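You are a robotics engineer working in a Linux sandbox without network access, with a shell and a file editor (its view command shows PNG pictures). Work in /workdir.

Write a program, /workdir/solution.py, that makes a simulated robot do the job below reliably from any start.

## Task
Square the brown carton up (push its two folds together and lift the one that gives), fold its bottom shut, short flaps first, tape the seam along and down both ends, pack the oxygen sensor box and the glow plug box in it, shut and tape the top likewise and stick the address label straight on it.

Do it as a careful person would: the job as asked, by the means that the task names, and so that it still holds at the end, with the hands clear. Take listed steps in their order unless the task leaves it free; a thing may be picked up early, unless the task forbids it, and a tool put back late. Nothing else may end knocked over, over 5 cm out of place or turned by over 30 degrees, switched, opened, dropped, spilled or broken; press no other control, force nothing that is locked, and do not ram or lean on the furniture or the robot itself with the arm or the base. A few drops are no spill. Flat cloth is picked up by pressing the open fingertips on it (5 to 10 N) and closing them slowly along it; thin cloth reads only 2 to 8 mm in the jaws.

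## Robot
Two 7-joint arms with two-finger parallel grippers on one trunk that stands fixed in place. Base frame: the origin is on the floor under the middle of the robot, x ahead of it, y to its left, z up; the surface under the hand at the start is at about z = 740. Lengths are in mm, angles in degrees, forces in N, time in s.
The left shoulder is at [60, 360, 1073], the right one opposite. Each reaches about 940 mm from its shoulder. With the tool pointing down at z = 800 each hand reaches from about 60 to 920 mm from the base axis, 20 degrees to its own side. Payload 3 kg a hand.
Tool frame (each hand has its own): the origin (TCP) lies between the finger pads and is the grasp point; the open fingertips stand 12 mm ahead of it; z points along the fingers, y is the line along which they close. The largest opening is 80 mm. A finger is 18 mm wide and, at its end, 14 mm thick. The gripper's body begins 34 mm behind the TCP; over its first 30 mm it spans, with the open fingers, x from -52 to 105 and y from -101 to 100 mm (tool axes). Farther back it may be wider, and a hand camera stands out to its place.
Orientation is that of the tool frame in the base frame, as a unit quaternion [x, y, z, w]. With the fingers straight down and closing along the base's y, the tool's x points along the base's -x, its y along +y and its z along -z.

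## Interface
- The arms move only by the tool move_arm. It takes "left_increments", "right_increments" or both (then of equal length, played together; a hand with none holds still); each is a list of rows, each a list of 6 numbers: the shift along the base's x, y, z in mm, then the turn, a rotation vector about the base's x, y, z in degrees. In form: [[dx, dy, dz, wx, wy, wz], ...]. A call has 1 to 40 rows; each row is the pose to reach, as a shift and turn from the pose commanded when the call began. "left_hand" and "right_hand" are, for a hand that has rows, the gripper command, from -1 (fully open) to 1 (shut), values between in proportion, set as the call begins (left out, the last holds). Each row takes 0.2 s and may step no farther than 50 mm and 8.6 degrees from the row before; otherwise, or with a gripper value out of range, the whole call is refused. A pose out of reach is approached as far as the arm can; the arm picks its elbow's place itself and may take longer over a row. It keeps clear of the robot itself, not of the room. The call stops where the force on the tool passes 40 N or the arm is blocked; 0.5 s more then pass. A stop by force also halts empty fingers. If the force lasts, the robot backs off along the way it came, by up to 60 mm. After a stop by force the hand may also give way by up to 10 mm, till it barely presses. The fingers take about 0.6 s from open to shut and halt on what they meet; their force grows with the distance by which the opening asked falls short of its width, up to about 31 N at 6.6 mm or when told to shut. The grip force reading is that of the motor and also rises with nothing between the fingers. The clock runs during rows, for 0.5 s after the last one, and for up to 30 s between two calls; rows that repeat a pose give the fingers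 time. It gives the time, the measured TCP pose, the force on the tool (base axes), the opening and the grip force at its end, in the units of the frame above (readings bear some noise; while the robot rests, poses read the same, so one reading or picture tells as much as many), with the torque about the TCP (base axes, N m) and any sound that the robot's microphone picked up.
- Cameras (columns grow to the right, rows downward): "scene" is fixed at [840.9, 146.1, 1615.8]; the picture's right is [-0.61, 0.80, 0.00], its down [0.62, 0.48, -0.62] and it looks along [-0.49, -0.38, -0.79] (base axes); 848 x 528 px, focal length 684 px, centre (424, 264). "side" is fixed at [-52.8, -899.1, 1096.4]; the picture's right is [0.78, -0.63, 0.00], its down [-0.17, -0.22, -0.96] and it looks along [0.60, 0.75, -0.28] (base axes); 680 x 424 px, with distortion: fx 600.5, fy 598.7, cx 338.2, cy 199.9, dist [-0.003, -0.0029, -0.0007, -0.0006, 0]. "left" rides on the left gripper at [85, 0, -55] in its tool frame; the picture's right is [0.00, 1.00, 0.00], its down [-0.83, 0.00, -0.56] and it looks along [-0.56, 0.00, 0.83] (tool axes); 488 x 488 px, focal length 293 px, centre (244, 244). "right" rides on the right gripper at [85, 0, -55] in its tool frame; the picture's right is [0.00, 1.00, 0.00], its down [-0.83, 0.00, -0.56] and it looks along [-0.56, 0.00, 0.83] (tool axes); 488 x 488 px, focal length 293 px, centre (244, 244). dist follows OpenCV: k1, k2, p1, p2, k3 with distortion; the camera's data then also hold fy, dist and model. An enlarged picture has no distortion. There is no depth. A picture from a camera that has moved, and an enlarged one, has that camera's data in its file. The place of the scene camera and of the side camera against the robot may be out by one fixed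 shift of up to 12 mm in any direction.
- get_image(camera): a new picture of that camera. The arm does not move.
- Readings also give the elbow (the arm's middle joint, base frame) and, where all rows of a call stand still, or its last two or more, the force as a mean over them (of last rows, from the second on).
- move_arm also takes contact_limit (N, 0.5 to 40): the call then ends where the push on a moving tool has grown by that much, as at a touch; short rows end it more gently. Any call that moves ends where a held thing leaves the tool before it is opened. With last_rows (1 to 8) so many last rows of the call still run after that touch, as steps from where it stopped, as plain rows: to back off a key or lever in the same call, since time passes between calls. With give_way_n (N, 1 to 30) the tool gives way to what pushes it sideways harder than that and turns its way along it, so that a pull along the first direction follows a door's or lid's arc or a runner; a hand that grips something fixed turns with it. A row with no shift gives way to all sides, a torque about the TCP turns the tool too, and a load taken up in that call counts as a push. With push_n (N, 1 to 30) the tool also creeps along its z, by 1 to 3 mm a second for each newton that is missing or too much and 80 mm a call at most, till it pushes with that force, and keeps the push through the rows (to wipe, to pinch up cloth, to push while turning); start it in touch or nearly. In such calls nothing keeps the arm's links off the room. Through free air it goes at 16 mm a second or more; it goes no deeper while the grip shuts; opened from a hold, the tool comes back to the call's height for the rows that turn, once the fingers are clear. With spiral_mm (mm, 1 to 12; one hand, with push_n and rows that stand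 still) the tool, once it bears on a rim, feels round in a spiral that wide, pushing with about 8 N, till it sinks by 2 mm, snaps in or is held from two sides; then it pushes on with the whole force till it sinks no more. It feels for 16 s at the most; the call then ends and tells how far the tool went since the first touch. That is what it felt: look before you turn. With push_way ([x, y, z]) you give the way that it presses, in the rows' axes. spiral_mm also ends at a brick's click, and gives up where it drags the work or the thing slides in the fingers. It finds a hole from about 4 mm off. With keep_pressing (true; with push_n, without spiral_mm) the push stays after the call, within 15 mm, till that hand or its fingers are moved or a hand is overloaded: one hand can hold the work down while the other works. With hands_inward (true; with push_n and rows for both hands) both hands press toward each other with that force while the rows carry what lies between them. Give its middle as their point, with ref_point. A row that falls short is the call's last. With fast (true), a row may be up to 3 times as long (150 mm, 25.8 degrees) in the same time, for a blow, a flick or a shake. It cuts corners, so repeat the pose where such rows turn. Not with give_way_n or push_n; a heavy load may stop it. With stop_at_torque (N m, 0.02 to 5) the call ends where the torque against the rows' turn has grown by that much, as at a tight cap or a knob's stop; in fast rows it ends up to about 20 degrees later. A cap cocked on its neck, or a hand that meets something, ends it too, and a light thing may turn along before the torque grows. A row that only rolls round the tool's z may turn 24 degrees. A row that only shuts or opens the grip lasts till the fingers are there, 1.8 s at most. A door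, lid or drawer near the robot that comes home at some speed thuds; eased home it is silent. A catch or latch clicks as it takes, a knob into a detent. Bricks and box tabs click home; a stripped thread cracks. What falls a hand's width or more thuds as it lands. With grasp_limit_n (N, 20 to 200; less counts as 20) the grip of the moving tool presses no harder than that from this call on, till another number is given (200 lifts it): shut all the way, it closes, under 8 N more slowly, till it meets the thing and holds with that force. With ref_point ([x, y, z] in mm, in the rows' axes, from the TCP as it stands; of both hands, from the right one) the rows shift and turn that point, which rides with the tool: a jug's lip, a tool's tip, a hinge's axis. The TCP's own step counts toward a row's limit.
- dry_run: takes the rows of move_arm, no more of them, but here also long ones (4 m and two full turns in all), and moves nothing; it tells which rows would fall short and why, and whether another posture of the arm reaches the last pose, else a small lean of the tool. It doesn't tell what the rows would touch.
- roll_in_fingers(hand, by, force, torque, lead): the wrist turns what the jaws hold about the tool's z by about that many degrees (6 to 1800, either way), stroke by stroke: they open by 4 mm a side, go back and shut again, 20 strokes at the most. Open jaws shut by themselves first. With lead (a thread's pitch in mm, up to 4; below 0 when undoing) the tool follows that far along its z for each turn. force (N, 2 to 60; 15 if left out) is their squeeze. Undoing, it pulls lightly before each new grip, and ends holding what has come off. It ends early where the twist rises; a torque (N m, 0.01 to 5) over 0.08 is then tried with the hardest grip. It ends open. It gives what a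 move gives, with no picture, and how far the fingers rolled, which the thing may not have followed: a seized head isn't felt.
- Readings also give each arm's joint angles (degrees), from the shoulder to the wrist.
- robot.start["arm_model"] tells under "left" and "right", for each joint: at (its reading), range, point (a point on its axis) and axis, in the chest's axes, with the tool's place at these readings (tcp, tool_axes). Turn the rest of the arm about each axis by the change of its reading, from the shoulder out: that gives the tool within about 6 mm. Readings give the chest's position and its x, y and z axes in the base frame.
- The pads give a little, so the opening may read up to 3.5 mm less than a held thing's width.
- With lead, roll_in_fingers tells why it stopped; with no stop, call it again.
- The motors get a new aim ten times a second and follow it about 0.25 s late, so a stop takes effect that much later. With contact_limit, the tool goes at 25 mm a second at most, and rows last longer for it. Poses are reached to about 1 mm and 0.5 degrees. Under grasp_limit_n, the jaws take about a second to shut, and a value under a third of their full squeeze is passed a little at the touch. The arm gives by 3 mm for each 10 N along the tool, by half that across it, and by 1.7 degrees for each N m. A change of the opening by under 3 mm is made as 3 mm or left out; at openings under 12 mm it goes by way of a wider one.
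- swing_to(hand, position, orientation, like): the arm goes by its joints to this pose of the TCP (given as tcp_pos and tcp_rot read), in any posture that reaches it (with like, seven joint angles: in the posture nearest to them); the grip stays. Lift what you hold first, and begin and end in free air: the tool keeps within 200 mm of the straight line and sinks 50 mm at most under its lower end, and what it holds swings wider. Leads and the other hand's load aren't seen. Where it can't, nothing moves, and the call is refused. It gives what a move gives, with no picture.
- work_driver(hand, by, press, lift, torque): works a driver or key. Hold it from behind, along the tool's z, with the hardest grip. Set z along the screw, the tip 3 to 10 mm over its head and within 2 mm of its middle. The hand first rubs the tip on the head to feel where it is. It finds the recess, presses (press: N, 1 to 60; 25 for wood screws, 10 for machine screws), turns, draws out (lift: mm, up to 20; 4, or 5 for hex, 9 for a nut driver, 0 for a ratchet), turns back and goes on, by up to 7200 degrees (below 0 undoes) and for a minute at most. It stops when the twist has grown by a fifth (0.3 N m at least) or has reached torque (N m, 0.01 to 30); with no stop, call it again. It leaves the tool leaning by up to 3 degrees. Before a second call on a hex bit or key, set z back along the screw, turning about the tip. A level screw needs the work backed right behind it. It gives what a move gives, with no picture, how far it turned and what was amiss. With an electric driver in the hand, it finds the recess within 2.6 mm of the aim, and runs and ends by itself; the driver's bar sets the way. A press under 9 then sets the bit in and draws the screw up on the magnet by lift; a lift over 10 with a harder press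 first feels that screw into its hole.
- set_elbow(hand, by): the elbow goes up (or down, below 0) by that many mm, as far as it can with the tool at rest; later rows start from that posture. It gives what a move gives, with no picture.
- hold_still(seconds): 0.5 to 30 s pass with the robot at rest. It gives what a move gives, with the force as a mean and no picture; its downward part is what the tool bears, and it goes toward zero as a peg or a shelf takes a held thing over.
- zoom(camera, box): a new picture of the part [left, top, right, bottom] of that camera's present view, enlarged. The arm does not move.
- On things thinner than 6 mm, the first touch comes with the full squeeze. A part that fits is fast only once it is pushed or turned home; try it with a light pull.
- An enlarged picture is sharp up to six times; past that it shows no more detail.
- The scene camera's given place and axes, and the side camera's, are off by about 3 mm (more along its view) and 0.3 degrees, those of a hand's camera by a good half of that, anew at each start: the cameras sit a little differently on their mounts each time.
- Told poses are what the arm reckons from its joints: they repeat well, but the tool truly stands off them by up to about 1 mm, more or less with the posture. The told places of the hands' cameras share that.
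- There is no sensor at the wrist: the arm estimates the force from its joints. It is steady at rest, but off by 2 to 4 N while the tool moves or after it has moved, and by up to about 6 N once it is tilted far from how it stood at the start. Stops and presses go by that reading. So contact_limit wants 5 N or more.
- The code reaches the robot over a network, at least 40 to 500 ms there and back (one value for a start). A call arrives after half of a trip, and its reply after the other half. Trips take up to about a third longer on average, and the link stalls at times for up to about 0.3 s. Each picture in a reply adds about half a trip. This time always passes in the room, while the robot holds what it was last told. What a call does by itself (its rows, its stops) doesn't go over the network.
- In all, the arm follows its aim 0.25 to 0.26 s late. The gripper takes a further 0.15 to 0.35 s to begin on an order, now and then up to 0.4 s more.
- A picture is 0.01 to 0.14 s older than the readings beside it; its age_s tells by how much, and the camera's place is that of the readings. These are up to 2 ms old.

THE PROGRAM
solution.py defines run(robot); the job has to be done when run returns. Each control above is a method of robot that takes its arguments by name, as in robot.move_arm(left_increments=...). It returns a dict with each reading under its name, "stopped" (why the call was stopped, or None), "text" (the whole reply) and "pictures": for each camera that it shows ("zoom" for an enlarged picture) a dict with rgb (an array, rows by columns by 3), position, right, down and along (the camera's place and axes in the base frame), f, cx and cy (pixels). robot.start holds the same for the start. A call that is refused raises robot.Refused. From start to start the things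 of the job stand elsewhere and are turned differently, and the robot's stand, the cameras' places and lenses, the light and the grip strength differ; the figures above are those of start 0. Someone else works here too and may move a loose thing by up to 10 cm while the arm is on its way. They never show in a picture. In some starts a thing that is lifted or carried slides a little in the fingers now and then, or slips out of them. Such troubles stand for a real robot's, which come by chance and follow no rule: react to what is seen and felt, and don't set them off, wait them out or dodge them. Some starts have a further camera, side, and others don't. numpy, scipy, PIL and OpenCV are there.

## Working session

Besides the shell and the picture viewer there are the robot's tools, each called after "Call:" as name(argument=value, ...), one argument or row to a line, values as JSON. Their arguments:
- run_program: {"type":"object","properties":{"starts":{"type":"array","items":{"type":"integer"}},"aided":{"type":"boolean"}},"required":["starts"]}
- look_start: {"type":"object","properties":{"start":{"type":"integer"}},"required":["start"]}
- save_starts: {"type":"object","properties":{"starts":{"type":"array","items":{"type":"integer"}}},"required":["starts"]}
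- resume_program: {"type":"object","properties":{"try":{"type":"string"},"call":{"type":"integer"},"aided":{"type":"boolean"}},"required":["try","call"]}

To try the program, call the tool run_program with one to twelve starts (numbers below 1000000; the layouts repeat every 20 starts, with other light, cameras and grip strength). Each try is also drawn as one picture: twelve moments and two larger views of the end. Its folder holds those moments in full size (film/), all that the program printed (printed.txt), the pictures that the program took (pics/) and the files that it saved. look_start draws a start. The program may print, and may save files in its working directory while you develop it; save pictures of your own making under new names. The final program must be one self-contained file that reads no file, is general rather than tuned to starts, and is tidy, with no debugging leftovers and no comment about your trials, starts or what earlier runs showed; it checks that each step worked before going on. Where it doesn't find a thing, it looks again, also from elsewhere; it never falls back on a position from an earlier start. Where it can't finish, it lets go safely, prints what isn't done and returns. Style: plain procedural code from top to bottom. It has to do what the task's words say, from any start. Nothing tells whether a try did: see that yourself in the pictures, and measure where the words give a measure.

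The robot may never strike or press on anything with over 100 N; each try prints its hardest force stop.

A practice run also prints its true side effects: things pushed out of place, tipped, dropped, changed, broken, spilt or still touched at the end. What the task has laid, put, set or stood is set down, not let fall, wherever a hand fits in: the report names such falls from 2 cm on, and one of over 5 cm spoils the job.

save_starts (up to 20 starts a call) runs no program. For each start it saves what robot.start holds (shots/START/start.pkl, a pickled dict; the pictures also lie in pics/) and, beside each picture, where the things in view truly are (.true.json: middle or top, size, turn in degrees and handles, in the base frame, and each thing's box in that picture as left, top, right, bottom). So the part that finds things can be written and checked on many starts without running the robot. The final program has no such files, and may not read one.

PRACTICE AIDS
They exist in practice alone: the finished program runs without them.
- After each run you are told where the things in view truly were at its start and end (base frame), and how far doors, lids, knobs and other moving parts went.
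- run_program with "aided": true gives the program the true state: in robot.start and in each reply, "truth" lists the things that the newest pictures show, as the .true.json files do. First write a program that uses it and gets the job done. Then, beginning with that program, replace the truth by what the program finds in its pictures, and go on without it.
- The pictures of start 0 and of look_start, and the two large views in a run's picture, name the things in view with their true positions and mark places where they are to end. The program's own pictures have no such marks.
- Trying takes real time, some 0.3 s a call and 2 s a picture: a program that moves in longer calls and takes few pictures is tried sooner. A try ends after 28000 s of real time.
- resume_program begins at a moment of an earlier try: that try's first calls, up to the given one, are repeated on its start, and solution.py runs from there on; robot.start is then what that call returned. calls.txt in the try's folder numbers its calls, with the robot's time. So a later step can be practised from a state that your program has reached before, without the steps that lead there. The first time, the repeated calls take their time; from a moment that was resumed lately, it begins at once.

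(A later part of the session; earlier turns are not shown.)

```bash
cd /workdir && cat src/4_vision.py
```

```text
# ------------------------------------------------------------------ seeing
# A shape is a list of convex pieces, each given by its corners. A thing is found by moving its shape
# until the outline covers the pixels of its colour.
BOXES = {'oxygen sensor box': ((130.0, 50.0, 40.0), 'blue'), 'glow plug box': ((110.0, 45.0, 35.0), 'orange')}
FEEDER_HALF = np.array([59.0, 60.0, FEEDER_HEIGHT / 2])
LEAFLET_HALF = np.array([96.5, 210.0, 132.5])
FINE = 2                              # masks are finer than pictures by this much


def project(view, points):
    d = points - view['position']
    depth = np.maximum(d @ view['along'], 20)
    return np.stack([view['cx'] + view['f'] * (d @ view['right']) / depth, view['cy'] + view['f'] * (d @ view['down']) / depth], -1)


def sight(view, pixels):
    return view['along'] + ((pixels[..., :1] - view['cx']) * view['right'] + (pixels[..., 1:] - view['cy']) * view['down']) / view['f']


def on_plane(view, pixels, z):
    rays = sight(view, pixels)
    return view['position'] + rays * (z - view['position'][2]) / np.minimum(rays[..., 2:], -0.05)


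def outline(view, shape, pose, hiding=()):
    mask = np.zeros(view['seen'].shape, np.uint8)
    for pieces, shown in ((shape, 1), (hiding, 0)):
        for piece in pieces:
            pixels = (project(view, apply(pose, piece)) * FINE - 0.5) * 16
            cv2.fillConvexPoly(mask, cv2.convexHull(pixels.clip(-2e5, 2e5).round().astype(np.int32)), shown, cv2.LINE_8, 4)
    return mask


def unhidden(view, pixels):
    """Where a hand's picture shows neither its own open fingers nor the other arm."""
    column, row = pixels[..., 0] - view['cx'], pixels[..., 1] - view['cy']
    middles, radii = arm_now(other(view['hand']))
    middles = middles - view['position']
    rays = sight(view, pixels[4::8, 4::8])
    ahead = np.maximum(rays @ middles.T / np.linalg.norm(rays, axis=2, keepdims=True), 0)
    hidden = ((middles ** 2).sum(axis=1) - ahead ** 2 < (radii + 10) ** 2).any(axis=2)
    return ((row < 64) | (np.abs(column) < 92) & (row < 215)) & (cv2.resize(hidden.astype(np.uint8), row.shape) == 0)


def balanced(view, rgb):
    """The picture's colours as shares of the bare table's, which evens out colour cast and shade."""
    x, y = view['ground'][..., 0], view['ground'][..., 1]
    near, depth = (world['edge'][0] + 20, 420) if world.get('edge') else (450, 170)
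    over = view['seen'] & (x > near) & (x < near + depth) & (y > -750) & (y < 250)
    tint = np.log(rgb / rgb[..., 1:2])
    if (view['hand'], 'cast') not in bot:
        sample = tint[over]
        blue = sample[:, 2] - sample[:, 0]
        bot[view['hand'], 'cast'] = np.median(sample[np.abs(blue - np.percentile(blue, 70)) < 0.05], axis=0)
    cast = bot[view['hand'], 'cast']
    bare = over & (np.abs(tint - cast).max(axis=2) < 0.07)
    green = rgb[..., 1]
    shade = usual = np.percentile(green[bare], 60) if bare.sum() > 2000 else 170.0
    for _ in range(3):
        weight = (bare & (green > 0.72 * shade) & (green < 1.15 * shade)).astype(np.float32)
        shade = (cv2.blur(weight * green, (241, 241)) + 0.01 * usual) / (cv2.blur(weight, (241, 241)) + 0.01)
    return (rgb / np.exp(cast) / shade[..., None]).astype(np.float32)


def photo(hand):
    """A picture of a hand's camera, with masks of its colours."""
    view = dict(call('get_image', camera=hand)['pictures'][hand], hand=hand)
    rgb = cv2.resize(cv2.GaussianBlur(view['rgb'].astype(np.float32), (0, 0), 0.7), None, fx=FINE, fy=FINE) + 1
    pixels = (np.dstack(np.mgrid[:len(rgb), :len(rgb)][::-1]) + 0.5) / FINE
    view.update(seen=unhidden(view, pixels), ground=on_plane(view, pixels, TABLE))
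    hue, strength, light = cv2.split(cv2.cvtColor(balanced(view, rgb), cv2.COLOR_RGB2HSV))
    hue = (hue + 180) % 360 - 180
    view.update(hue=hue, strength=strength, light=light, colours={
        'table': (strength < 0.12) & (light > 0.68),
        'brown': (hue > 24) & (hue < 50) & (strength > 0.22) & (light > 0.12),
        'orange': (hue > 7) & (hue < 26.5) & (strength > 0.18) & (light > 0.7),
        'red': (hue > -15) & (hue < 9) & (strength > 0.33) & (light > 0.25),
        'blue': (hue > -155) & (hue < -105) & (strength > 0.14) & (light > 0.4),
        'dark': (strength < 0.3) & (light < 0.7),
        'cream': (hue > 10) & (hue < 70) & (strength > 0.045) & (strength < 0.22) & (light > 0.8)})
    return view


def votes(view, table=-1.0, rest=0.0, **colours):
    """How much each pixel speaks for a thing: so much for each colour named, for the bare table and for the rest."""
    weight = np.where(view['colours']['table'], table, rest)
    for colour, value in colours.items():
        weight[view['colours'][colour]] = value
    return cv2.GaussianBlur((weight * view['seen']).astype(np.float32), (0, 0), 1.5)


def fit(views, weights, shape_of, guesses, steps=(), inverted=(), hiding=(), tries=3):
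    """The best (x, y, azimuth, further figures of the shape) near the guesses, and the share of its outline that agrees.

    Inverted are pieces of the shape that must not have its colour; hiding are pieces of any colour that lie over it."""
    def total(masks):
        return sum(cv2.mean(w, m)[0] * cv2.countNonZero(m) for w, m in zip(weights, masks))

    def cover(figures):
        pose, shape = place(*figures[:3]), shape_of(*figures[3:])
        masks = [outline(view, shape, pose, hiding) for view in views]
        return total(masks) - (2 * total([outline(view, inverted, pose) for view in views]) if inverted else 0), masks

    def climb(figures, scale):
        simplex = np.vstack([figures, figures + np.diag([16, 16, 8, *steps]) * scale])
        result = minimize(lambda f: -cover(f)[0], figures, method='Nelder-Mead',
                          options=dict(initial_simplex=simplex, xatol=abs(scale), fatol=np.inf, maxfev=100 * len(figures)))
        return result.fun, result.x
    starts = sorted(np.array(guesses, float), key=lambda g: -cover(g)[0])[:tries]
    figures = min((climb(g, 2) for g in starts), key=lambda c: c[0])[1]
    for scale in (-1, 0.4, -0.15):
        figures = climb(figures, scale)[1]
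    score, masks = cover(figures)
    area = sum(np.count_nonzero(m[v['seen']]) for v, m in zip(views, masks))
    spill = [w[(cv2.dilate(m, np.ones((25, 25))) > cv2.dilate(m, np.ones((7, 7)))) & v['seen']] for v, w, m in zip(views, weights, masks)]
    return figures, score / max(area, 1500) - max(0, np.mean(np.r_[np.concatenate(spill), -1] > 0.5) - 0.1)


def figures_of(frame):
    return (*frame[:2, 3], azimuth(frame))


def turned_like(figures, last):
    """The frame of a thing that looks the same after half a turn, the way round that is nearer to the last."""
    return place(*figures[:2], (figures[2] - azimuth(last) + 90) % 180 - 90 + azimuth(last))


def share(view, colour, shape, pose):
    """How much of a shape's outline has a colour."""
    mask = (outline(view, shape, pose) > 0) & view['seen']
    return np.count_nonzero(view['colours'][colour][mask]) / max(np.count_nonzero(mask), 200)


def over_table(points):
    depth = points[..., 0] - world['edge'][0] - world['edge'][1] * points[..., 1]
    return (depth > 0) & (depth < 650) & (points[..., 1] > -950) & (points[..., 1] < 450)


def blobs(view, colour, z, least):
    """The place at a height, and the hull in the picture, of each patch of a colour on the table that covers so many mm2."""
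    mask = cv2.morphologyEx((view['colours'][colour] & view['seen']).astype(np.uint8), cv2.MORPH_CLOSE, np.ones((9, 9)))
    for contour in cv2.findContours(mask, cv2.RETR_EXTERNAL, cv2.CHAIN_APPROX_NONE)[0]:
        point = on_plane(view, contour[:, 0].mean(axis=0) / FINE, TABLE + z)
        area = cv2.contourArea(contour) * ((point - view['position']) @ view['along'] / view['f'] / FINE) ** 2
        if area > least and over_table(point):
            yield point, cv2.convexHull(contour)


def patches(views, colour, z, least):
    return [point for view in views for point, hull in blobs(view, colour, z, least)]


def block(pose, low, high):
    return pose @ shift((np.array(low) + high) / 2), (np.array(high) - low) / 2


def lying_shape(angle):
    folds = [(LENGTH / 2 - a - b * cos(angle), BOARD + b * sin(angle)) for a in (0, LENGTH) for b in (0, WIDTH)]
    return [np.array([(x + BOARD * sin(angle) * dx, y, z + dz) for x, z in folds for y in (-RIM, RIM) for dx in (-1, 1) for dz in (-BOARD, BOARD)])]


def standing_shape(height, angles, skew=0.0):
    """The carton with the middle of its walls at a height; the upper flaps (+x, -x, +y, -y) are folded in by the angles."""
    shape = [corners(-HALF, HALF * (1, 1, -1))] if height < RIM else []
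    for outward, hinge, angle in zip((X, -X, Y, -Y), (SHORT_HINGE, SHORT_HINGE, LONG_HINGE, LONG_HINGE), angles):
        across = np.cross(Z, outward)
        ends = np.outer([-1, 1], across * (HALF @ np.abs(across)))
        top = outward * (HALF @ np.abs(outward)) + Z * hinge[2]
        tip = top + (Z * cos(angle) - outward * sin(angle)) * FLAP
        shape += [np.vstack([ends + top, ends + top * (1, 1, 0) - Z * height]), np.vstack([ends * 0.97 + top, ends * 0.97 + tip])]
    return [piece @ np.array([X, (sin(skew), cos(skew), 0), Z]) + Z * height for piece in shape]


def on_end_shape():
    return [apply(on_end(np.eye(4)), corners(-OPEN, HALF))]


def gun_shape(rest):
    """Handle and roll, and the steel plate where it lies over them."""
    ring = np.array([(cos(a), sin(a), 0) for a in range(0, 360, 15)]) * ROLL_RADIUS + ROLL
    pieces = corners((-153.5, -27, -15), (-24, -6, 15)), np.vstack([ring + Z * 24, ring - Z * 24])
    plate = np.array([(x, y, -29) for x, y in ((-38, 22), (66, 22), (146, -49), (140, -58), (-38, -31))])
    return [apply(GUN_RESTS[rest], piece) for piece in pieces], [apply(GUN_RESTS[rest], plate)] * (rest == 'plate up')


def find_gun(views):
    """The tape gun's frame on the table; notes which way it rests."""
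    for view in views:
        colours, scale = view['colours'], (view['ground'] - view['position']) @ view['along'] / view['f'] / FINE
        from_red = cv2.distanceTransform((~colours['red']).astype(np.uint8), cv2.DIST_L2, 3) * scale
        colours['tape'] = (colours['brown'] | colours['orange']) & (from_red < 85)
    weights = [votes(v, brown=-0.2, tape=0.3, red=1) for v in views]
    spots, fits = patches(views, 'red', 35, 700), []
    for rest in GUN_RESTS if spots else ():
        shape, plate = gun_shape(rest)
        guesses = [(*(p - turn(Z, a)[:3, :3] @ piece.mean(axis=0))[:2], a) for p in spots for a in range(0, 360, 10) for piece in shape]
        guesses += [figures_of(world['tape gun'])] if 'tape gun' in world else []
        figures, quality = fit(views, weights, lambda: shape, guesses, hiding=plate, tries=8)
        pose = place(*figures)
        agreement = sum(w[outline(v, shape, pose, plate) > 0].sum() for v, w in zip(views, weights))
        fits += [(agreement, rest, pose)] if quality > 0.4 else []
    if not fits:
        return None
    _, world['gun rest'], pose = max(fits, key=lambda f: f[0])
    parts = ((-154, -27, -29), (-18, -6, 16)), ((-18, -45, -29), (90, 63, 29)), ((90, -63, -29), (154, -10, 29))
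    world['blocks']['tape gun'] = [block(pose @ GUN_RESTS[world['gun rest']], *part) for part in parts]
    return pose


def find_box(views, name):
    size, colour = BOXES[name]
    low, high = np.multiply(size, (-0.5, -0.5, 0)), np.multiply(size, (0.5, 0.5, 1))
    guesses = [(p[0], p[1], a) for p in patches(views, colour, size[2], 400) for a in range(0, 180, 20)]
    if not guesses:
        return None
    for view in views:
        hulls = [hull for point, hull in blobs(view, colour, size[2], 300)]
        view['colours']['box'] = sum(cv2.fillConvexPoly(np.zeros(view['seen'].shape, np.uint8), hull, 1) for hull in hulls) > np.zeros_like(view['seen'])
    weights = [votes(v, rest=-0.5, box=1, red=-1) for v in views]
    figures, quality = fit(views, weights, lambda: [corners(low, high)], guesses)
    if quality < 0.5:
        return None
    world['blocks'][name] = [block(place(*figures), low, high)]
    return turned_like(figures, world.get(name, np.eye(4)))


def label_shape():
    return [corners((-LABEL_LENGTH / 2, -LABEL_WIDTH / 2, 0), (LABEL_LENGTH / 2, LABEL_WIDTH / 2, 0))]


def find_feeder(views):
    """The dark feeder round its pale label, with x pointing away from the end where the label sticks out."""
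    low, high = FEEDER_HALF * (-1, -1, 0), FEEDER_HALF * (1, 1, 2)
    label = label_shape()[0] + (LABEL_OFFSET, 0, FEEDER_HEIGHT)
    guesses = [(p[0] + x, p[1] + y, a) for p in patches(views, 'dark', 45, 4000)
               for x, y, a in itertools.product((-25, 0, 25), (-25, 0, 25), range(0, 360, 30))]
    guesses += [figures_of(world['feeder'])] if 'feeder' in world else []
    if not guesses:
        return None
    weights = [votes(v, rest=-1, dark=1) for v in views]
    figures, quality = fit(views, weights, lambda: [corners(low, high), label], guesses, inverted=[label])
    if quality < 0.5:
        return None
    pose = place(*figures)
    world['blocks']['feeder'] = [block(pose, low, high), block(pose, label.min(axis=0) - Z * 5, label.max(axis=0))]
    return pose


def find_leaflet(views):
    """The leaflet leans away from the robot."""
    x, y, z = LEAFLET_HALF
    shape = [np.array([(-x, -y, 0), (-x, y, 0), (x, -y, 2 * z), (x, y, 2 * z)])]
    weights = [votes(v, rest=-0.3, brown=0, cream=1) for v in views]
    figures, quality = fit(views, weights, lambda: shape, list(itertools.product(range(650, 1101, 75), range(-600, 101, 100), [0])))
    if quality < 0.25:
        return None
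    pose = place(*figures)
    lean = pose @ shift(Z * z) @ turn(Y, np.degrees(np.arctan2(x, z)))
    world['blocks']['leaflet'] = [block(lean, (0, -y, -np.hypot(x, z)), (40, y, np.hypot(x, z)))]
    return pose


def find_edge(views):
    """The near edge of the table as (x at y = 0, slope): the line with light beyond it and dark before it."""
    points = np.concatenate([v['ground'][v['seen']][::7] for v in views])
    light = np.concatenate([((v['light'] > 0.62) | v['colours']['brown'])[v['seen']][::7] for v in views])
    near = (points[:, 1] > -650) & (points[:, 1] < 200)
    lines = []
    for slope in np.linspace(-0.3, 0.3, 25):
        x = points[near, 0] - slope * points[near, 1]
        bright, count = (np.convolve(np.histogram(x, np.arange(100, 650, 4), weights=w)[0], np.ones(8), 'valid') for w in (light[near] * 1.0, None))
        share = (bright + 5) / (count + 10)
        step = share[8:] - share[:-8]
        lines.append((step.max(), 132 + 4 * step.argmax(), slope))
    contrast, x, slope = max(lines)
    return (x, slope) if contrast > 0.35 else None


def camera_pose(target, side, slant, distance, aim):
    """The tool pose whose camera looks down at the target from one side, the fingers pointing short of it by the angle aim."""
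    out = np.array([cos(side), sin(side), 0])
    T = tool((0, 0, 0), -Z * cos(slant - aim) - out * sin(slant - aim), out)
    return shift(target + (Z * cos(slant) + out * sin(slant)) * distance - T[:3, :3] @ (85, 0, -55)) @ T


def free_hands():
    return [h for h in HANDS if not bot[h, 'busy']]


def look(target, distance, again=0, slants=(20, 30), sides=[{'left': (60, 100, 140, 180), 'right': (-20, -60, -100, -140)}], aim=19):
    """Pictures of a place by the free hands, from one of several sets of sides; each look again comes from elsewhere."""
    hands = free_hands()
    options = [option for some in sides for option in
               itertools.product(*[[(side + 20 * again, slant + 5 * again) for side in some[h] for slant in slants] for h in hands])]

    def lay_out(option):
        return {h: [camera_pose(np.array(target), *way, distance + 40 * again, aim)] for h, way in zip(hands, option)}
    take_up(np.eye(4), lay_out(easiest(options, lay_out, ignore=())), ignore=())
    if min(reading(h, 'opening') for h in hands) < 75:
        jaws(hands, 80)
    return [photo(h) for h in hands]


FINDERS = {'tape gun': find_gun, 'feeder': find_feeder, 'leaflet': find_leaflet,
           **{name: lambda views, name=name: find_box(views, name) for name in BOXES}}


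def overview(again=0):
    views = []
    for x, back in ((400, 16), (540, 8)):
        fingers = -Z * cos(back) - X * sin(back)
        take_up(np.eye(4), {h: [tool((x - 40 * again, -220 + (240 + 60 * again) * SIDE[h], 1220), fingers, -X)] for h in free_hands()})
        if min(reading(h, 'opening') for h in free_hands()) < 75:
            jaws(free_hands(), 80)
        views += [photo(h) for h in free_hands()]
    return views


def spot(names, views):
    """Note where these things lie; gives those that do not show."""
    found = {name: FINDERS[name](views) for name in names}
    world.update({name: pose for name, pose in found.items() if pose is not None})
    return [name for name in names if found[name] is None]


def survey(*names):
    """Look over the whole table for its edge and for these things; gives the pictures."""
    for again in range(3):
        views = overview(again)
        world['edge'] = world.get('edge') or find_edge(views)
        if world['edge']:
            names = spot(names, views)
            if not names:
                return views
    raise Trouble('could not find the ' + (', the '.join(names) or 'table'))


def look_round():
    """Loose things may have been moved since they were last seen."""
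    rest = world.get('gun rest')
    spot([name for name in ('tape gun', *BOXES) if name in world['blocks']], overview())
    world['gun rest'] = rest


def fit_carton(views, shape_of, guesses, steps):
    weights = []
    for view in views:
        mask = ((view['colours']['brown'] | view['colours']['orange']) & view['seen']).astype(np.uint8)
        if world['packed']:
            cv2.drawContours(mask, cv2.findContours(mask, cv2.RETR_EXTERNAL, cv2.CHAIN_APPROX_SIMPLE)[0], -1, 1, -1)
        view['colours']['carton'] = mask > 0
        weights.append(votes(view, rest=-0.5, carton=1))
        for name in ('tape gun', 'feeder', *BOXES):
            for T, half in world['blocks'].get(name, ()):
                weights[-1][outline(view, [corners(-half, half)], T) > 0] *= 0.3
    return fit(views, weights, shape_of, guesses, steps)


# The ways the carton can stand: its shape, guesses at the shape's figures and first steps for them.
FLAP_GUESSES = [(0, 0, -5, -5, 0), (90, 90, -10, -10, 0), (90, 90, 50, 50, 0), (90, 90, 90, 90, 0)]
STANCES = {'lying': (lying_shape, [(2,), (30,), (60,), (90,)], [8]),
           'bottom up': (lambda *f: standing_shape(RIM, f[:4], f[4]), FLAP_GUESSES, [12, 12, 12, 12, 6]),
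           'on end': (on_end_shape, [()], []),
           'upright': (lambda *f: standing_shape(HALF[2], f[:4], f[4]), FLAP_GUESSES, [12, 12, 12, 12, 6]),
           'shut': (lambda: standing_shape(HALF[2], [90] * 4), [()], [])}


def find_carton(*stances):
    """Look for the carton where it should be, then all about; notes which way it stands and gives its frame on the table."""
    misses = 0
    for _ in range(5):
        last, (middle, half) = world['carton'], world['blocks']['carton'][0]
        slants = (20, 30) if half[2] < 20 else (42, 50) if stances == ('lying',) else (30, 42)
        views = look(middle[:3, 3], min(3 * np.linalg.norm(half), 600), misses % 3, slants) if misses != 2 else survey()
        places = [figures_of(last)]
        places += [(*p[:2], azimuth(last) + a) for p in patches(views, 'brown', half[2], 15000) for a in (-60, -30, 0, 30, 60, 90)]
        fits = []
        for stance in stances:
            shape_of, guesses, steps = STANCES[stance]
            fits.append((*fit_carton(views, shape_of, [(*p, *g) for p in places for g in guesses], steps), stance))
        found, quality, stance = max(fits, key=lambda f: f[1])
        if quality < 0.78:
            misses += 1
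            continue
        note_carton(turned_like(found, last), stance, *found[3:])
        if np.linalg.norm(world['blocks']['carton'][0][0][:3, 3] - middle[:3, 3]) < 70:
            return world['carton']
    raise Trouble('the carton does not look as it should')


def note_carton(frame, stance, *figures):
    points = np.vstack(STANCES[stance][0](*figures))
    world.update(carton=frame, stance=stance, figures=figures)
    world['blocks']['carton'] = [block(frame, points.min(axis=0), points.max(axis=0))]


def carton_has_moved(view):
    """Whether bare table shows well within the outline that the carton should have."""
    mask = outline(view, STANCES[world['stance']][0](*world['figures']), world['carton'])
    inside = (cv2.erode(mask, np.ones((31, 31))) > 0) & view['seen']
    return np.count_nonzero(view['colours']['table'] & inside) > 0.08 * np.count_nonzero(inside) + 2000


def colours_at(view, frame, x, y, z):
    pixels = project(view, apply(frame, np.stack(np.broadcast_arrays(x, y, z), axis=-1))).astype(np.float32)
    return cv2.remap(cv2.GaussianBlur(view['rgb'].astype(np.float32), (0, 0), 1.5), pixels - 0.5, None, cv2.INTER_LINEAR) + 1


def tape_contrast(view, frame, along):
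    """How much the colour on both sides of the seam differs from the board farther out, at places along it and on down the ends."""
    s, y = np.meshgrid(along, (-8, 8, -52, 52), indexing='ij')
    x = s.clip(-HALF[0], HALF[0])
    rgb = colours_at(view, frame, x, y, HALF[2] - np.abs(s - x))
    tint = np.log(rgb / rgb[..., 1:2])
    contrast = np.linalg.norm(tint[:, :2] - tint[:, 2:].mean(axis=1, keepdims=True), axis=2).min(axis=1)
    facing = np.sign(along) * ((view['position'] - frame[:3, 3]) @ frame[:3, 0]) > HALF[0] + 40
    return contrast * ((np.abs(along) < HALF[0]) | facing)


def is_taped(frame):
    """Whether tape shows all along the seam and down both ends, in pictures from either end."""
    ahead, aside = azimuth(frame), np.array([10, 22, 34])
    sides = [{'left': ahead + aside, 'right': ahead + 180 + aside}, {'left': ahead + 180 - aside, 'right': ahead - aside}]
    views = look(apply(frame, Z * HALF[2]), 330, slants=(50, 56), sides=sides, aim=45)
    top, first, last = (np.max([tape_contrast(view, frame, along) for view in views], axis=0)
                        for along in (np.arange(-110, 111, 5), HALF[0] + np.arange(20, 36, 3), -HALF[0] - np.arange(20, 36, 3)))
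    return min(top.min(), np.median(first), np.median(last)) > 0.035


def label_is_on(view, feeder):
    """The label is far brighter than the top of the feeder beyond it."""
    green = colours_at(view, feeder, *np.meshgrid((-30, -15, 0, 15, 45), range(-30, 31, 10)), FEEDER_HEIGHT)[..., 1]
    return np.median(green[:, :-1]) > 1.5 * np.median(green[:, -1])


def find_label(views, frame):
    """The label on the top of the shut carton, in the carton's frame."""
    label = raised(np.eye(4), 2 * HALF[2])
    weights = []
    for view in views:
        top = outline(view, [corners(-HALF * (1, 1, -1), HALF)], frame)
        weights.append(np.where(top > 0, votes(view, table=1, rest=0.3, cream=1, brown=-1, orange=-1, red=-1), -1).astype(np.float32))
    figures, quality = fit(views, weights, lambda: [apply(label, label_shape()[0])], [figures_of(frame @ shift(LABEL_PLACE))])
    return np.linalg.solve(frame, place(*figures, 2 * HALF[2])) if quality > 0.4 else None
```

```bash
cd /workdir && sed -n 1,330p src/5_steps.py
```

```text
# ------------------------------------------------------------------ choosing where to work
def rim_points(half, middle=(0, 0)):
    sides = np.linspace(-1, 1, 9)
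    return np.array([(middle[0] + half[0] * a, middle[1] + half[1] * b, 12) for a in sides for b in sides if max(abs(a), abs(b)) == 1])


def best_place(azimuths, strokes, means, footprint, support, height=0.0, loads={}):
    """The place near the carton where it stands free and the arms can play all the strokes, and the one that brings it there.

    A stroke may be given as a list of ways to play it."""
    here, strokes = world['carton'], [ways if isinstance(ways, list) else [ways] for ways in strokes]
    swept = footprint if world['stance'] == 'lying' else rim_points(HALF)
    to_pack = [name for name in BOXES if name in world['blocks'] and world['stance'] == 'upright']

    def best_of(places, seeds):
        frames = np.array([here] + places)
        away = np.arange(len(frames)) > 0
        cost = np.linalg.norm(frames[:, :3, 3] - here[:3, 3], axis=1) / 150 + np.linalg.norm(twist(here, frames), axis=1) / 60 + 1.5 * away
        on_way = np.array([blend(np.broadcast_to(here, frames.shape), frames, part / 8) for part in range(1, 8)])
        cost += lack(clearance(apply(on_way, swept), 0, ('carton',)).min(axis=0), 10)
        cost += lack(clearance(apply(frames, footprint), 0, ('carton',)), 25)
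        for name in to_pack:
            out = np.abs(apply(np.linalg.inv(frames) @ world[name], BOX_ROOM)) - HALF
            cost += 2 * lack(np.linalg.norm(np.maximum(out, 0), axis=-1).min(axis=1), 65)
        feet = apply(frames, support)
        cost += lack((feet[..., 0] - world['edge'][0] - world['edge'][1] * feet[..., 1]).min(axis=1), 20)
        for ways in strokes:
            for poses in at(raised(frames, height), ways[0]).values():
                alive = cost < 30
                cost[alive] += lack(clearance(apply(poses[:, alive], HAND[:, :3]), HAND[:, 3], ('carton',)).min(axis=0), 12) / 2
        for ways in [*strokes, [means]]:
            alive = np.argsort(cost)[:700]
            alive = alive[cost[alive] < cost[alive[0]] + 25]
            frames, cost, away = frames[alive], cost[alive], away[alive]
            costs = [rehearse(at(raised(frames, height), paths), seeds, loads if ways is strokes[0] else {})[0] for paths in ways]
            cost += np.min(costs, axis=0) * (away | (ways[0] is not means))
        return frames[cost.argmin()]
    rough = best_of([place(*figures) for figures in itertools.product(range(320, 721, 20), range(-380, 1, 25), azimuths)], 4)
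    return best_of([shift((x, y, 0)) @ rough @ turn(Z, a) for x, y, a in itertools.product((-10, 0, 10), range(-24, 25, 12), (-3, 0, 3))], 10)


# ------------------------------------------------------------------ the steps
def at_height(paths, height):
    return {h: [raised(T, height) for T in path] for h, path in paths.items()}


def find_lying():
    return find_carton('lying'), world['figures'][0]


def find_standing(height):
    """The frame in the middle of the standing carton's walls."""
    return raised(find_carton('bottom up' if height == RIM else 'upright'), height)


def note_flaps(short, long):
    note_carton(world['carton'], world['stance'], short, short, long, long, 0)


def approach(frame, paths, **how):
    """Bring the hands to the start of a stroke on the carton, and see that it has not been moved meanwhile."""
    take_up(frame, paths, **how)
    if any(carton_has_moved(photo(h)) for h in paths if not bot[h, 'busy'] and reading(h, 'opening') > 75):
        raise Trouble('the carton has been moved')


def first_look():
    views = survey(*FINDERS)
    guesses = [(*(p[:2] + np.array([cos(a), sin(a)]) * WIDTH / 2), a) for p in patches(views, 'brown', 0, 30000) for a in range(10, 180, 20)]
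    if not guesses:
        raise Trouble('could not find the carton')
    note_carton(place(*fit_carton(views, lambda: lying_shape(2), guesses, ())[0]), 'lying', 2)


def slide(paths, end):
    """Press on the carton with both hands and slide it over the table."""
    start = world['carton']
    approach(start, paths)
    stroke(start, paths, slice(1, 2), speed=150, opening=50)
    stroke(start, paths, slice(2, 3))
    stroke(start, paths, slice(3, 4), speed=10)
    move({h: [bot[h]] * 4 for h in HANDS}, push_n=7)
    move({h: [end @ np.linalg.inv(start) @ bot[h]] for h in HANDS}, swivel=12, push_n=7)
    stroke(end, paths, slice(1, None, -1), speed=100)
    note_carton(end, world['stance'], *world['figures'])


def open_walls(frame, angle):
    frame = frame @ shift(X * drift(angle))
    paths, further = squaring(angle, min(10 + 1.3 * bot['failures'], 12.6)), overbending()
    approach(frame, paths)
    stroke(frame, paths, slice(1, 2), speed=150, opening=40)
    stroke(frame, paths, slice(2, 3), speed=40)
    stroke(frame, paths, slice(3, 4), speed=15)
    if angle < 8:
        stroke(frame, paths, slice(4, 9), speed=30)
        if np.linalg.norm(reading('right', 'force')) > 18:
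            stroke(frame, paths, slice(7, 1, -1), speed=30)
            raise Trouble('the carton tilted and did not open')
    stroke(frame, paths, slice(9 if angle < 8 else 4, None), speed=40)
    for _ in range(2):
        nudge(['right'], Z * 0, push_n=18, push_way=[0, 0, -1], keep_pressing=True)
    move({'left': [frame @ shift(way) @ paths['left'][-1] for way in ((20, 0, 10), (50, 0, 90), (130, 0, 240))]}, speed=100)
    bot['right'] = frame @ further['right'][0]
    stroke(frame, further, slice(1, 3), speed=35, push_n=15, push_way=[0, 0, -1])
    stroke(frame, further, slice(3, 5), speed=12, push_n=15, push_way=[0, 0, -1])
    call('hold_still', seconds=10 if angle < 8 else 30)
    stroke(frame, further, slice(5, -2), speed=20)
    stroke(frame, further, slice(-2, None), speed=100)
    note_carton(frame @ shift(-X * drift(90)), 'lying', 90)


def square_up():
    frame, angle = find_lying()
    if angle < 8:
        angle, squared = 2, shift(-X * drift(90))
        flat = rim_points(((LENGTH + WIDTH) / 2, RIM), (-WIDTH / 2, 0))
        strokes = [squaring(), overbending(), standing_up(squared, squared)]
        goal = best_place(np.arange(67.5, 121, 7.5), strokes, flat_press(), flat, rim_points((LENGTH / 2, 70)))
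        if apart(frame, goal) > 1:
            slide(flat_press(), goal)
            frame = find_lying()[0]
    if angle < 87:
        open_walls(frame, angle)
        frame, angle = find_lying()
    for _ in range(3):
        if 1.2 < abs(angle - 90) < 15:
            paths = trimming(angle)
            approach(frame, paths)
            stroke(frame, paths, slice(1, 2), speed=120, opening=40)
            stroke(frame, paths, slice(2, 5), speed=15)
            stroke(frame, paths, slice(5, None), speed=120)
            frame, angle = find_lying()
    if abs(angle - 90) > 3:
        raise Trouble('the walls stand at %.0f degrees' % angle)
    look_round()


def roll(paths):
    approach(np.eye(4), paths)
    move({h: p[1] for h, p in paths.items()}, speed=80, opening=45)
    stroke(np.eye(4), paths, slice(2, 3))
    stroke(np.eye(4), paths, slice(3, 4), speed=15)
    stroke(np.eye(4), paths, slice(4, -4), speed=75, swivel=20)
    stroke(np.eye(4), paths, slice(-4, -2), speed=25)
    stroke(np.eye(4), paths, slice(-2, None), speed=100)


def stand_bottom_up():
    if bot['failures']:
        find_carton('lying', 'bottom up')
    if world['stance'] == 'lying':
        paths = standing_up(np.eye(4), np.eye(4))
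        end = best_place(np.arange(67.5, 121, 7.5), [at_height(pinching(), RIM)], paths, rim_points(HALF), rim_points(HALF))
        roll(standing_up(world['carton'], end))
        note_carton(end, 'bottom up', 0, 0, 0, 0, 0)
        find_carton('bottom up', 'lying')
    if world['stance'] == 'lying':
        raise Trouble('the carton still lies on its side')


def carry(end, height, spread):
    *bent, skew = world['figures'][2:]
    def lay_out(option):
        return carrying(raised(world['carton'], height), raised(end, height), *option, spread, skew if abs(skew) > 2 else 0, bent)
    paths = lay_out(easiest(list(itertools.product((1, -1), (85, 62, 100, -85))), lay_out))
    approach(np.eye(4), paths)
    stroke(np.eye(4), paths, slice(1, 2), speed=120, opening=80)
    feel_way(np.eye(4), paths, slice(2, 3))
    close_on(HANDS, 'a flap', 1.5, 8)
    stroke(np.eye(4), paths, slice(3, 6), speed=60, swivel=20)
    stroke(np.eye(4), paths, slice(6, -1), speed=25, swivel=15)
    note_carton(end, world['stance'], *world['figures'])
    jaws(HANDS, 80)
    stroke(np.eye(4), paths, slice(-1, None), speed=120)


def spread_long_flaps(height, *further):
    """Bring the carton to where the short flaps can be folded, and bend the long ones out of the hands' way."""
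    if bot['failures']:
        find_standing(height)
    strokes = [short_flap_folding(1), pinching(True), *further]
    carry(best_place(np.arange(40, 76, 5), strokes, pinching(), rim_points(HALF), rim_points(HALF), height), height, True)


def fold_short_flaps(height):
    if bot['failures']:
        spread_long_flaps(height)
    frame, paths = find_standing(height), short_flap_folding(1)
    approach(frame, paths)
    stroke(frame, paths, slice(1, 2), speed=120, opening=80)
    stroke(frame, paths, slice(2, 10))
    flat = {h: reading(h, 'force') for h in HANDS}
    stroke(frame, paths, slice(10, 15), speed=20)
    pushes = [(flat[h] - reading(h, 'force')) @ frame[:3, 0] * SIDE[h] for h in HANDS]
    call('hold_still', seconds=1 + 3 * bot['failures'])
    stroke(frame, paths, slice(15, -1), speed=30)
    stroke(frame, paths, slice(-1, None), speed=150)
    if min(pushes) < 3:
        raise Trouble('a finger missed its short flap')
    find_standing(height)
    note_carton(world['carton'], world['stance'], 90, 90, *world['figures'][2:])


def fold_long_flaps(height):
    """Bring the carton to where it can be taped, and fold."""
    if bot['failures']:
        fold_short_flaps(height)
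    goal = best_place(np.arange(12, 49, 4), [taping_paths(), long_flap_folding()], pinching(), rim_points(HALF), rim_points((90, 50)),
                      height, {'right': GUN_LOAD})
    if apart(goal, world['carton']) > 1:
        carry(goal, height, False)
    frame, paths = find_standing(height), long_flap_folding()
    approach(frame, paths)
    stroke(frame, paths, slice(1, 2), speed=120, opening=80)
    feel_way(frame, paths, slice(2, 9), 18)
    stroke(frame, paths, slice(9, 11), speed=20)
    call('hold_still', seconds=6)
    stroke(frame, paths, slice(11, -1), speed=30)
    stroke(frame, paths, slice(-1, None), speed=150)
    note_flaps(90, 50)


def come_over(name, plan):
    """Bring the open hand over a thing, and lower as long as its camera shows the thing where it was; gives the stroke planned."""
    for _ in range(4):
        paths = plan()
        (hand, poses), = paths.items()
        take_up(world[name], paths, ignore=(name,))
        jaws([hand], 80)
        for row in range(2):
            expected = world[name]
            feel_way(expected, paths, slice(row, row + 1))
            found = FINDERS[name]([photo(hand)])
            if found is None or apart(found @ poses[2], expected @ poses[2]) > 20:
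                break
            world[name] = blend(expected, found, 0.5) if row else found
        else:
            return paths
        stroke(expected, paths, slice(1), speed=120)
        if found is None:
            survey(name)
        else:
            world[name] = found
    raise Trouble('could not get over the ' + name)


def pick_up(hand, name, load, pose, home):
    """Note what the hand now holds and where it belongs, and lift it from the pose."""
    bot[hand, 'busy'], bot[hand, 'load'], bot[hand, 'home'] = name, load, home
    world['blocks'].pop(name, None)
    stroke(np.eye(4), picking(pose, hand), slice(1, None, -1), speed=100)


def release(hand, opening=80):
    jaws([hand], opening, grasp_limit_n=200)
    bot[hand, 'busy'], bot[hand, 'load'] = None, NO_LOAD


def set_down(hand, pose):
    """Lower what the hand holds until it rests at about that pose, let go and rise."""
    move({hand: raised(pose, -8)}, speed=15, contact_limit=7)
    release(hand, max(reading(hand, 'opening') + 2 * BOX_PLAY, 56))
    stroke(np.eye(4), picking(pose, hand), slice(1, 2), speed=60)
    stroke(np.eye(4), picking(pose, hand), slice(1), speed=90, opening=80)


def put_back(hand):
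    name, paths = bot[hand, 'busy'], picking(bot[hand, 'home'], hand)
    take_up(np.eye(4), paths, loads={hand: bot[hand, 'load']}, ignore=())
    move({hand: raised(bot[hand, 'home'], 20)}, speed=90)
    set_down(hand, bot[hand, 'home'])
    found = FINDERS[name]([photo(hand)])
    if found is not None:
        world[name] = found


def over_gun(paths):
    rest = world['gun rest']
    come_over('tape gun', lambda: paths)
    if world['gun rest'] != rest:
        raise Trouble('the tape gun rests another way than it seemed to')
    return world['tape gun']


def topple_gun():
    paths = toppling(world['gun rest'])
    frame = over_gun(paths)
    world['gun rest'] = None
    feel_way(frame, paths, slice(2, 3), opening=24)
    stroke(frame, paths, slice(3, 4), speed=30)
    stroke(frame, paths, slice(4, None), speed=100, opening=80)
    survey('tape gun')


def turn_gun_over():
    def lay_out(goal):
        return {'right': world['tape gun'] @ turning_over(np.linalg.solve(world['tape gun'], goal))['right']}
    goal = easiest([world['home'] @ turn(Z, a) for a in (0, 180)], lay_out, ignore=('tape gun',))
    over_gun(turning_over(np.linalg.solve(world['tape gun'], goal)))
    paths = lay_out(goal)
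    world['gun rest'] = None
    feel_way(np.eye(4), paths, slice(2, 3))
    close_on(['right'], 'the handle', 18, 27, 20)
    stroke(np.eye(4), paths, slice(3, -1))
    release('right')
    stroke(np.eye(4), paths, slice(-1, None), speed=100)
    survey('tape gun')


def take_gun():
    """A gun that has fallen is first brought to lie on its plate again."""
    if world['gun rest'] is None:
        survey('tape gun')
    if world['gun rest'] in ('on its roll', 'on its back'):
        topple_gun()
    if world['gun rest'] == 'plate up':
        turn_gun_over()
    if world['gun rest'] != 'plate down':
        raise Trouble('the tape gun does not lie on its plate')
    paths = picking(GUN_PICK, 'right')
    frame = over_gun(paths)
    feel_way(frame, paths, slice(2, 3))
    world['gun rest'] = None
    close_on(['right'], 'the handle', 18, 27)
    pick_up('right', 'tape gun', GUN_LOAD, frame @ GUN_PICK, world.setdefault('home', frame) @ GUN_PICK)
```

```bash
cd /workdir && sed -n 331,640p src/5_steps.py
```

```text
def bear_down(force):
    """Step the gun down until it presses with a force; gives the reading from before it touched."""
    nudge(['right'], Z * -1, speed=15)
    free, push = reading('right', 'force')[2], 0
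    for _ in range(14):
        nudge(['right'], Z * (-2 if push < force - 4 else -1))
        push = reading('right', 'force')[2] - free
        if push > force:
            return free
    raise Trouble('the roller does not meet the carton')


def lay_tape(frame):
    legs, slip, sink = taping(), np.eye(4), 0.0

    def play(name, speed, **options):
        holds, guns = legs[name]
        paths = {'left': [holding(*key) for key in holds], 'right': [gun_at(*key) @ slip for key in guns]}
        stroke(frame, {h: path for h, path in paths.items() if path}, speed=speed, **options)

    def roll_on(name):
        """Tape sticks only under a firm push, so the height is set anew after each short stretch."""
        nonlocal sink
        for key in legs[name][1]:
            step = np.clip(0.3 * (9.5 + free - reading('right', 'force')[2]), -2, 2)
            sink += step
            move({'right': [raised(bot['right'], -step), raised(frame @ gun_at(*key) @ slip, -sink)]}, speed=30)
    approach(frame, taping_paths(), loads={'right': GUN_LOAD})
    play('astride', 60, opening=80)
    play('hold', 30, opening=14)
    play('to wall', 80)
    play('up', 25)
    free = bear_down(7)
    slip = np.linalg.solve(frame @ gun_at(*legs['on top'][1][0]), bot['right'])
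    roll_on('first part')
    play('make way', 120)
    roll_on('second part')
    play('come back', 100)
    play('hold again', 25)
    roll_on('third part')
    play('down', 25)
    play('cut', 30, swivel=12)
    play('leave', 80)


def gun_is_home():
    if world['gun rest'] is None:
        survey('tape gun')
    return world['gun rest'] == 'plate down' and apart(world['tape gun'], world['home']) < 30


def tape(height):
    """A strip that has a gap or misses an end is gone over with another."""
    frame, strips = find_standing(height), world['strips']
    while not (strips.get(height) and is_taped(frame)):
        if strips.get(height) == 3:
            print('the tape may not cover all of the seam')
            break
        take_gun()
        lay_tape(frame)
        strips[height] = strips.get(height, 0) + 1
        put_back('right')
        frame = find_standing(height)
    if not gun_is_home():
        take_gun()
        put_back('right')
    if not gun_is_home():
        raise Trouble('the tape gun is not in its place')


def turn_on_end():
    start, here = find_carton('bottom up', 'on end'), np.eye(4)
    if world['stance'] == 'bottom up':
        goal = best_place(np.arange(-10, 26, 5), [turning_on_end(here, here), [righting(lean) for lean in RIGHTING_LEANS]], shut_press(RIM),
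                          rim_points((155, HALF[1]), (18, 0)), rim_points((60, 60)))
        if apart(start, goal) > 1:
            slide(shut_press(RIM), goal)
            start = find_carton('bottom up')
        roll(turning_on_end(start, goal))
        note_carton(goal, 'on end')
        find_carton('on end', 'bottom up')
    if world['stance'] == 'bottom up':
        raise Trouble('the carton still stands bottom up')


def set_upright():
    if bot['failures']:
        find_carton('on end', 'upright')
    if world['stance'] == 'on end':
        frame = world['carton']
        paths = easiest([righting(lean) for lean in RIGHTING_LEANS], lambda paths: {'left': frame @ paths['left']}, seeds=20)
        approach(frame, paths)
        stroke(frame, paths, slice(1, 3), speed=80, opening=50)
        feel_way(frame, paths, slice(3, 4))
        close_on(['left'], 'the flap', 1.5, 8)
        stroke(frame, paths, slice(4, -2), swivel=15)
        note_carton(frame @ shift(X * 50), 'upright', 0, 0, 0, 0, 0)
        jaws(['left'], 50)
        stroke(frame, paths, slice(-2, None), speed=80)
        find_carton('upright', 'on end')
    if world['stance'] == 'on end':
        raise Trouble('the carton still stands on end')


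def open_top():
    look_round()
    spread_long_flaps(HALF[2], packing(BOARD))


def best_grip(name):
    """The cost and the stroke of the plainest grip that suits an arm and leaves the fingers room beside the box's neighbours."""
    options = list(itertools.product((0, 180), (-22, -16, -36), (0, 10, -10, 18, -18)))
    y = BOXES[name][0][1] / 2 + BOX_PLAY + PAD / 2
    fingers = np.array([(0, side * (y + out), z, r) for side in (1, -1) for out, z, r in ((0, 2, 10), (6, -20, 12))])
    choices = []
    for h in HANDS:
        costs = efforts(options, lambda option: picking(world[name] @ box_grip(*option), h), ignore=(name,), loads={h: fingers})
        choices += [(cost + abs(x + 22) / 10 + abs(roll) / 5 + (h == 'right'), h, (end, x, roll)) for cost, (end, x, roll) in zip(costs, options)]
    cost, hand, option = min(choices)
    return cost, picking(box_grip(*option), hand)


def plan_picking(name):
    cost, paths = best_grip(name)
    if cost > 10:
        spread_long_flaps(HALF[2], packing(BOARD))
        find_standing(HALF[2])
        cost, paths = best_grip(name)
    return paths


def is_packed(name, frame, view):
    """Whether the box's colour fills a good part of its own size inside the carton."""
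    (length, width, height), colour = BOXES[name]
    level = shift(Z * (BOARD + height + sum(world['packed'].values()) - HALF[2]))
    inside = corners((-LENGTH / 2, -WIDTH / 2, 0), (LENGTH / 2, WIDTH / 2, 0))
    return share(view, colour, [inside], frame @ level) * LENGTH * WIDTH > 0.3 * length * width


def way_in(hand, frame):
    floor = BOARD + sum(world['packed'].values())
    return packing(floor, easiest([1, -1], lambda camera: {hand: frame @ packing(floor, camera)['left']}), hand)


def pack(name):
    length, width, height = BOXES[name][0]
    frame = find_standing(HALF[2])
    if name not in world['blocks']:
        take_up(frame, way_in('left', frame))
        if is_packed(name, frame, photo('left')):
            world['packed'][name] = height
            return
        survey(name)
    paths = come_over(name, lambda: plan_picking(name))
    (hand, poses), = paths.items()
    frame, grip = raised(world['carton'], HALF[2]), world[name] @ poses[2]
    inward = way_in(hand, frame)
    feel_way(world[name], paths, slice(2, 3), opening=width + 2 * BOX_PLAY)
    close_on([hand], 'the ' + name, height - 5, width + 8, 20)
    upright = reading(hand, 'opening') > (width + height) / 2
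    pick_up(hand, name, BOX_LOAD, grip, grip)
    take_up(frame, inward, loads={hand: BOX_LOAD})
    if move({hand: raised(frame @ inward[hand][2], 14)}, contact_limit=15):
        raise Trouble('the %s met something on its way in' % name)
    set_down(hand, frame @ inward[hand][2])
    if not is_packed(name, frame, photo(hand)):
        raise Trouble('the %s is not where it was put' % name)
    world['packed'][name] = height if upright else width


def find_shut():
    return raised(find_carton('shut'), HALF[2])


def take_label():
    paths, feeder = come_over('feeder', peeling), world['feeder']
    stroke(feeder, paths, slice(2, 3), opening=36)
    feel_way(feeder, paths, slice(3, 5), speed=20)
    stroke(feeder, paths, slice(5, 6), speed=12, opening=0)
    jaws(['right'], 0)
    stroke(feeder, paths, slice(6, None), speed=40)
    bot['right', 'busy'], bot['right', 'load'] = 'label', LABEL_LOAD
    if label_is_on(photo('right'), feeder):
        release('right')
        raise Trouble('the label is still on the feeder')


def place_for_label():
    find_shut()
    goal = best_place(np.arange(30, 76, 5), [labelling(), smoothing()], shut_press(0), rim_points(HALF), rim_points((90, 50)), HALF[2])
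    if apart(goal, world['carton']) > 1:
        slide(shut_press(HALF[2]), goal)
        find_shut()


def stick_label():
    if not bot['right', 'busy']:
        return
    frame, paths = find_shut() if bot['failures'] else raised(world['carton'], HALF[2]), labelling()
    approach(frame, paths, loads={'right': LABEL_LOAD})
    jaws(['left'], 20)
    stroke(frame, paths, slice(1, 2), speed=100)
    stroke(frame, paths, slice(2, 3), speed=25)
    bot['right', 'busy'] = None
    stroke(frame, paths, slice(3, 7), speed=20)
    release('right', 24)
    stroke(frame, paths, slice(7, 9), speed=15)
    stroke(frame, paths, slice(9, None), speed=80)


def smooth_label():
    frame, paths = find_shut() if bot['failures'] else raised(world['carton'], HALF[2]), smoothing()
    approach(frame, paths)
    stroke(frame, paths, slice(1, 2), speed=60, opening=26)
    stroke(frame, paths, slice(2, -1), speed=20)
    stroke(frame, paths, slice(-1, None), speed=100)
    label = find_label(look(apply(frame, LABEL_PLACE), 330, bot['failures'] % 3), frame)
    if label is None:
        raise Trouble('the label does not show on the carton')
    print('the label lies %.0f degrees off straight' % abs(azimuth(label)))


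def let_go():
    """After a trouble: open the hands and draw them back and up; a box or gun that is still held is put back."""
    call('hold_still', seconds=1.5)
    for h in HANDS:
        bot[h] = measured(h)
        if bot[h, 'busy'] != 'label' and not (bot[h, 'busy'] and reading(h, 'opening') > 15):
            release(h)
    for h in HANDS:
        if bot[h][2, 3] < TABLE + 330:
            back = bot[h] @ shift(Z * (0 if bot[h, 'busy'] else -30))
            try:
                move({h: [back, raised(back, np.clip(TABLE + 330 - back[2, 3], 40, 200))]}, speed=80)
            except Trouble as trouble:
                print('the %s hand drew back only in part: %s' % (h, trouble))
    for h in HANDS:
        if bot[h, 'busy'] not in (None, 'label'):
            put_back(h)


def attempt(step):
    """Every step begins by looking at how things stand, so one that fails is simply begun again."""
    for bot['failures'] in range(7):
        try:
            if bot['failures']:
                let_go()
                look_round()
            return step()
        except (Trouble, bot['robot'].Refused) as trouble:
            last = trouble
            print('trouble:', trouble)
    raise Trouble(last)


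STEPS = [('find the things', first_look),
         ('square the carton', square_up),
         ('stand it bottom up', stand_bottom_up),
         ('open the bottom', lambda: spread_long_flaps(RIM)),
         ('fold the short bottom flaps', lambda: fold_short_flaps(RIM)),
         ('fold the long bottom flaps', lambda: fold_long_flaps(RIM)),
         ('tape the bottom', lambda: tape(RIM)),
         ('turn the carton on end', turn_on_end),
         ('set it upright', set_upright),
         ('open the top', open_top),
         ('pack the oxygen sensor box', lambda: pack('oxygen sensor box')),
         ('pack the glow plug box', lambda: pack('glow plug box')),
         ('fold the short top flaps', lambda: fold_short_flaps(HALF[2])),
         ('fold the long top flaps', lambda: fold_long_flaps(HALF[2])),
         ('tape the top', lambda: tape(HALF[2])),
         ('turn the carton for the label', place_for_label),
         ('take the label', take_label),
         ('stick the label on', stick_label),
         ('smooth the label', smooth_label)]


def begin(robot):
    bot.update(robot=robot, reply=robot.start, failures=0)
    world.update(blocks={'trunk': [block(np.eye(4), (-400, -130, 0), (-60, 130, 1700))]}, packed={}, strips={})
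    load_arms(robot.start)
    for h in HANDS:
        bot[h], bot[h, 'load'], bot[h, 'busy'] = measured(h), NO_LOAD, None


def run(robot):
    begin(robot)
    for done, (name, step) in enumerate(STEPS):
        try:
            attempt(step)
        except Trouble as trouble:
            print('could not %s: %s' % (name, trouble))
            print('not done: ' + ', '.join(name for name, step in STEPS[done:]))
            break
    else:
        print('the carton is packed, taped and labelled')
    try:
        let_go()
        rest(*HANDS)
    except (Trouble, robot.Refused) as trouble:
        print('the hands may not be clear:', trouble)
```

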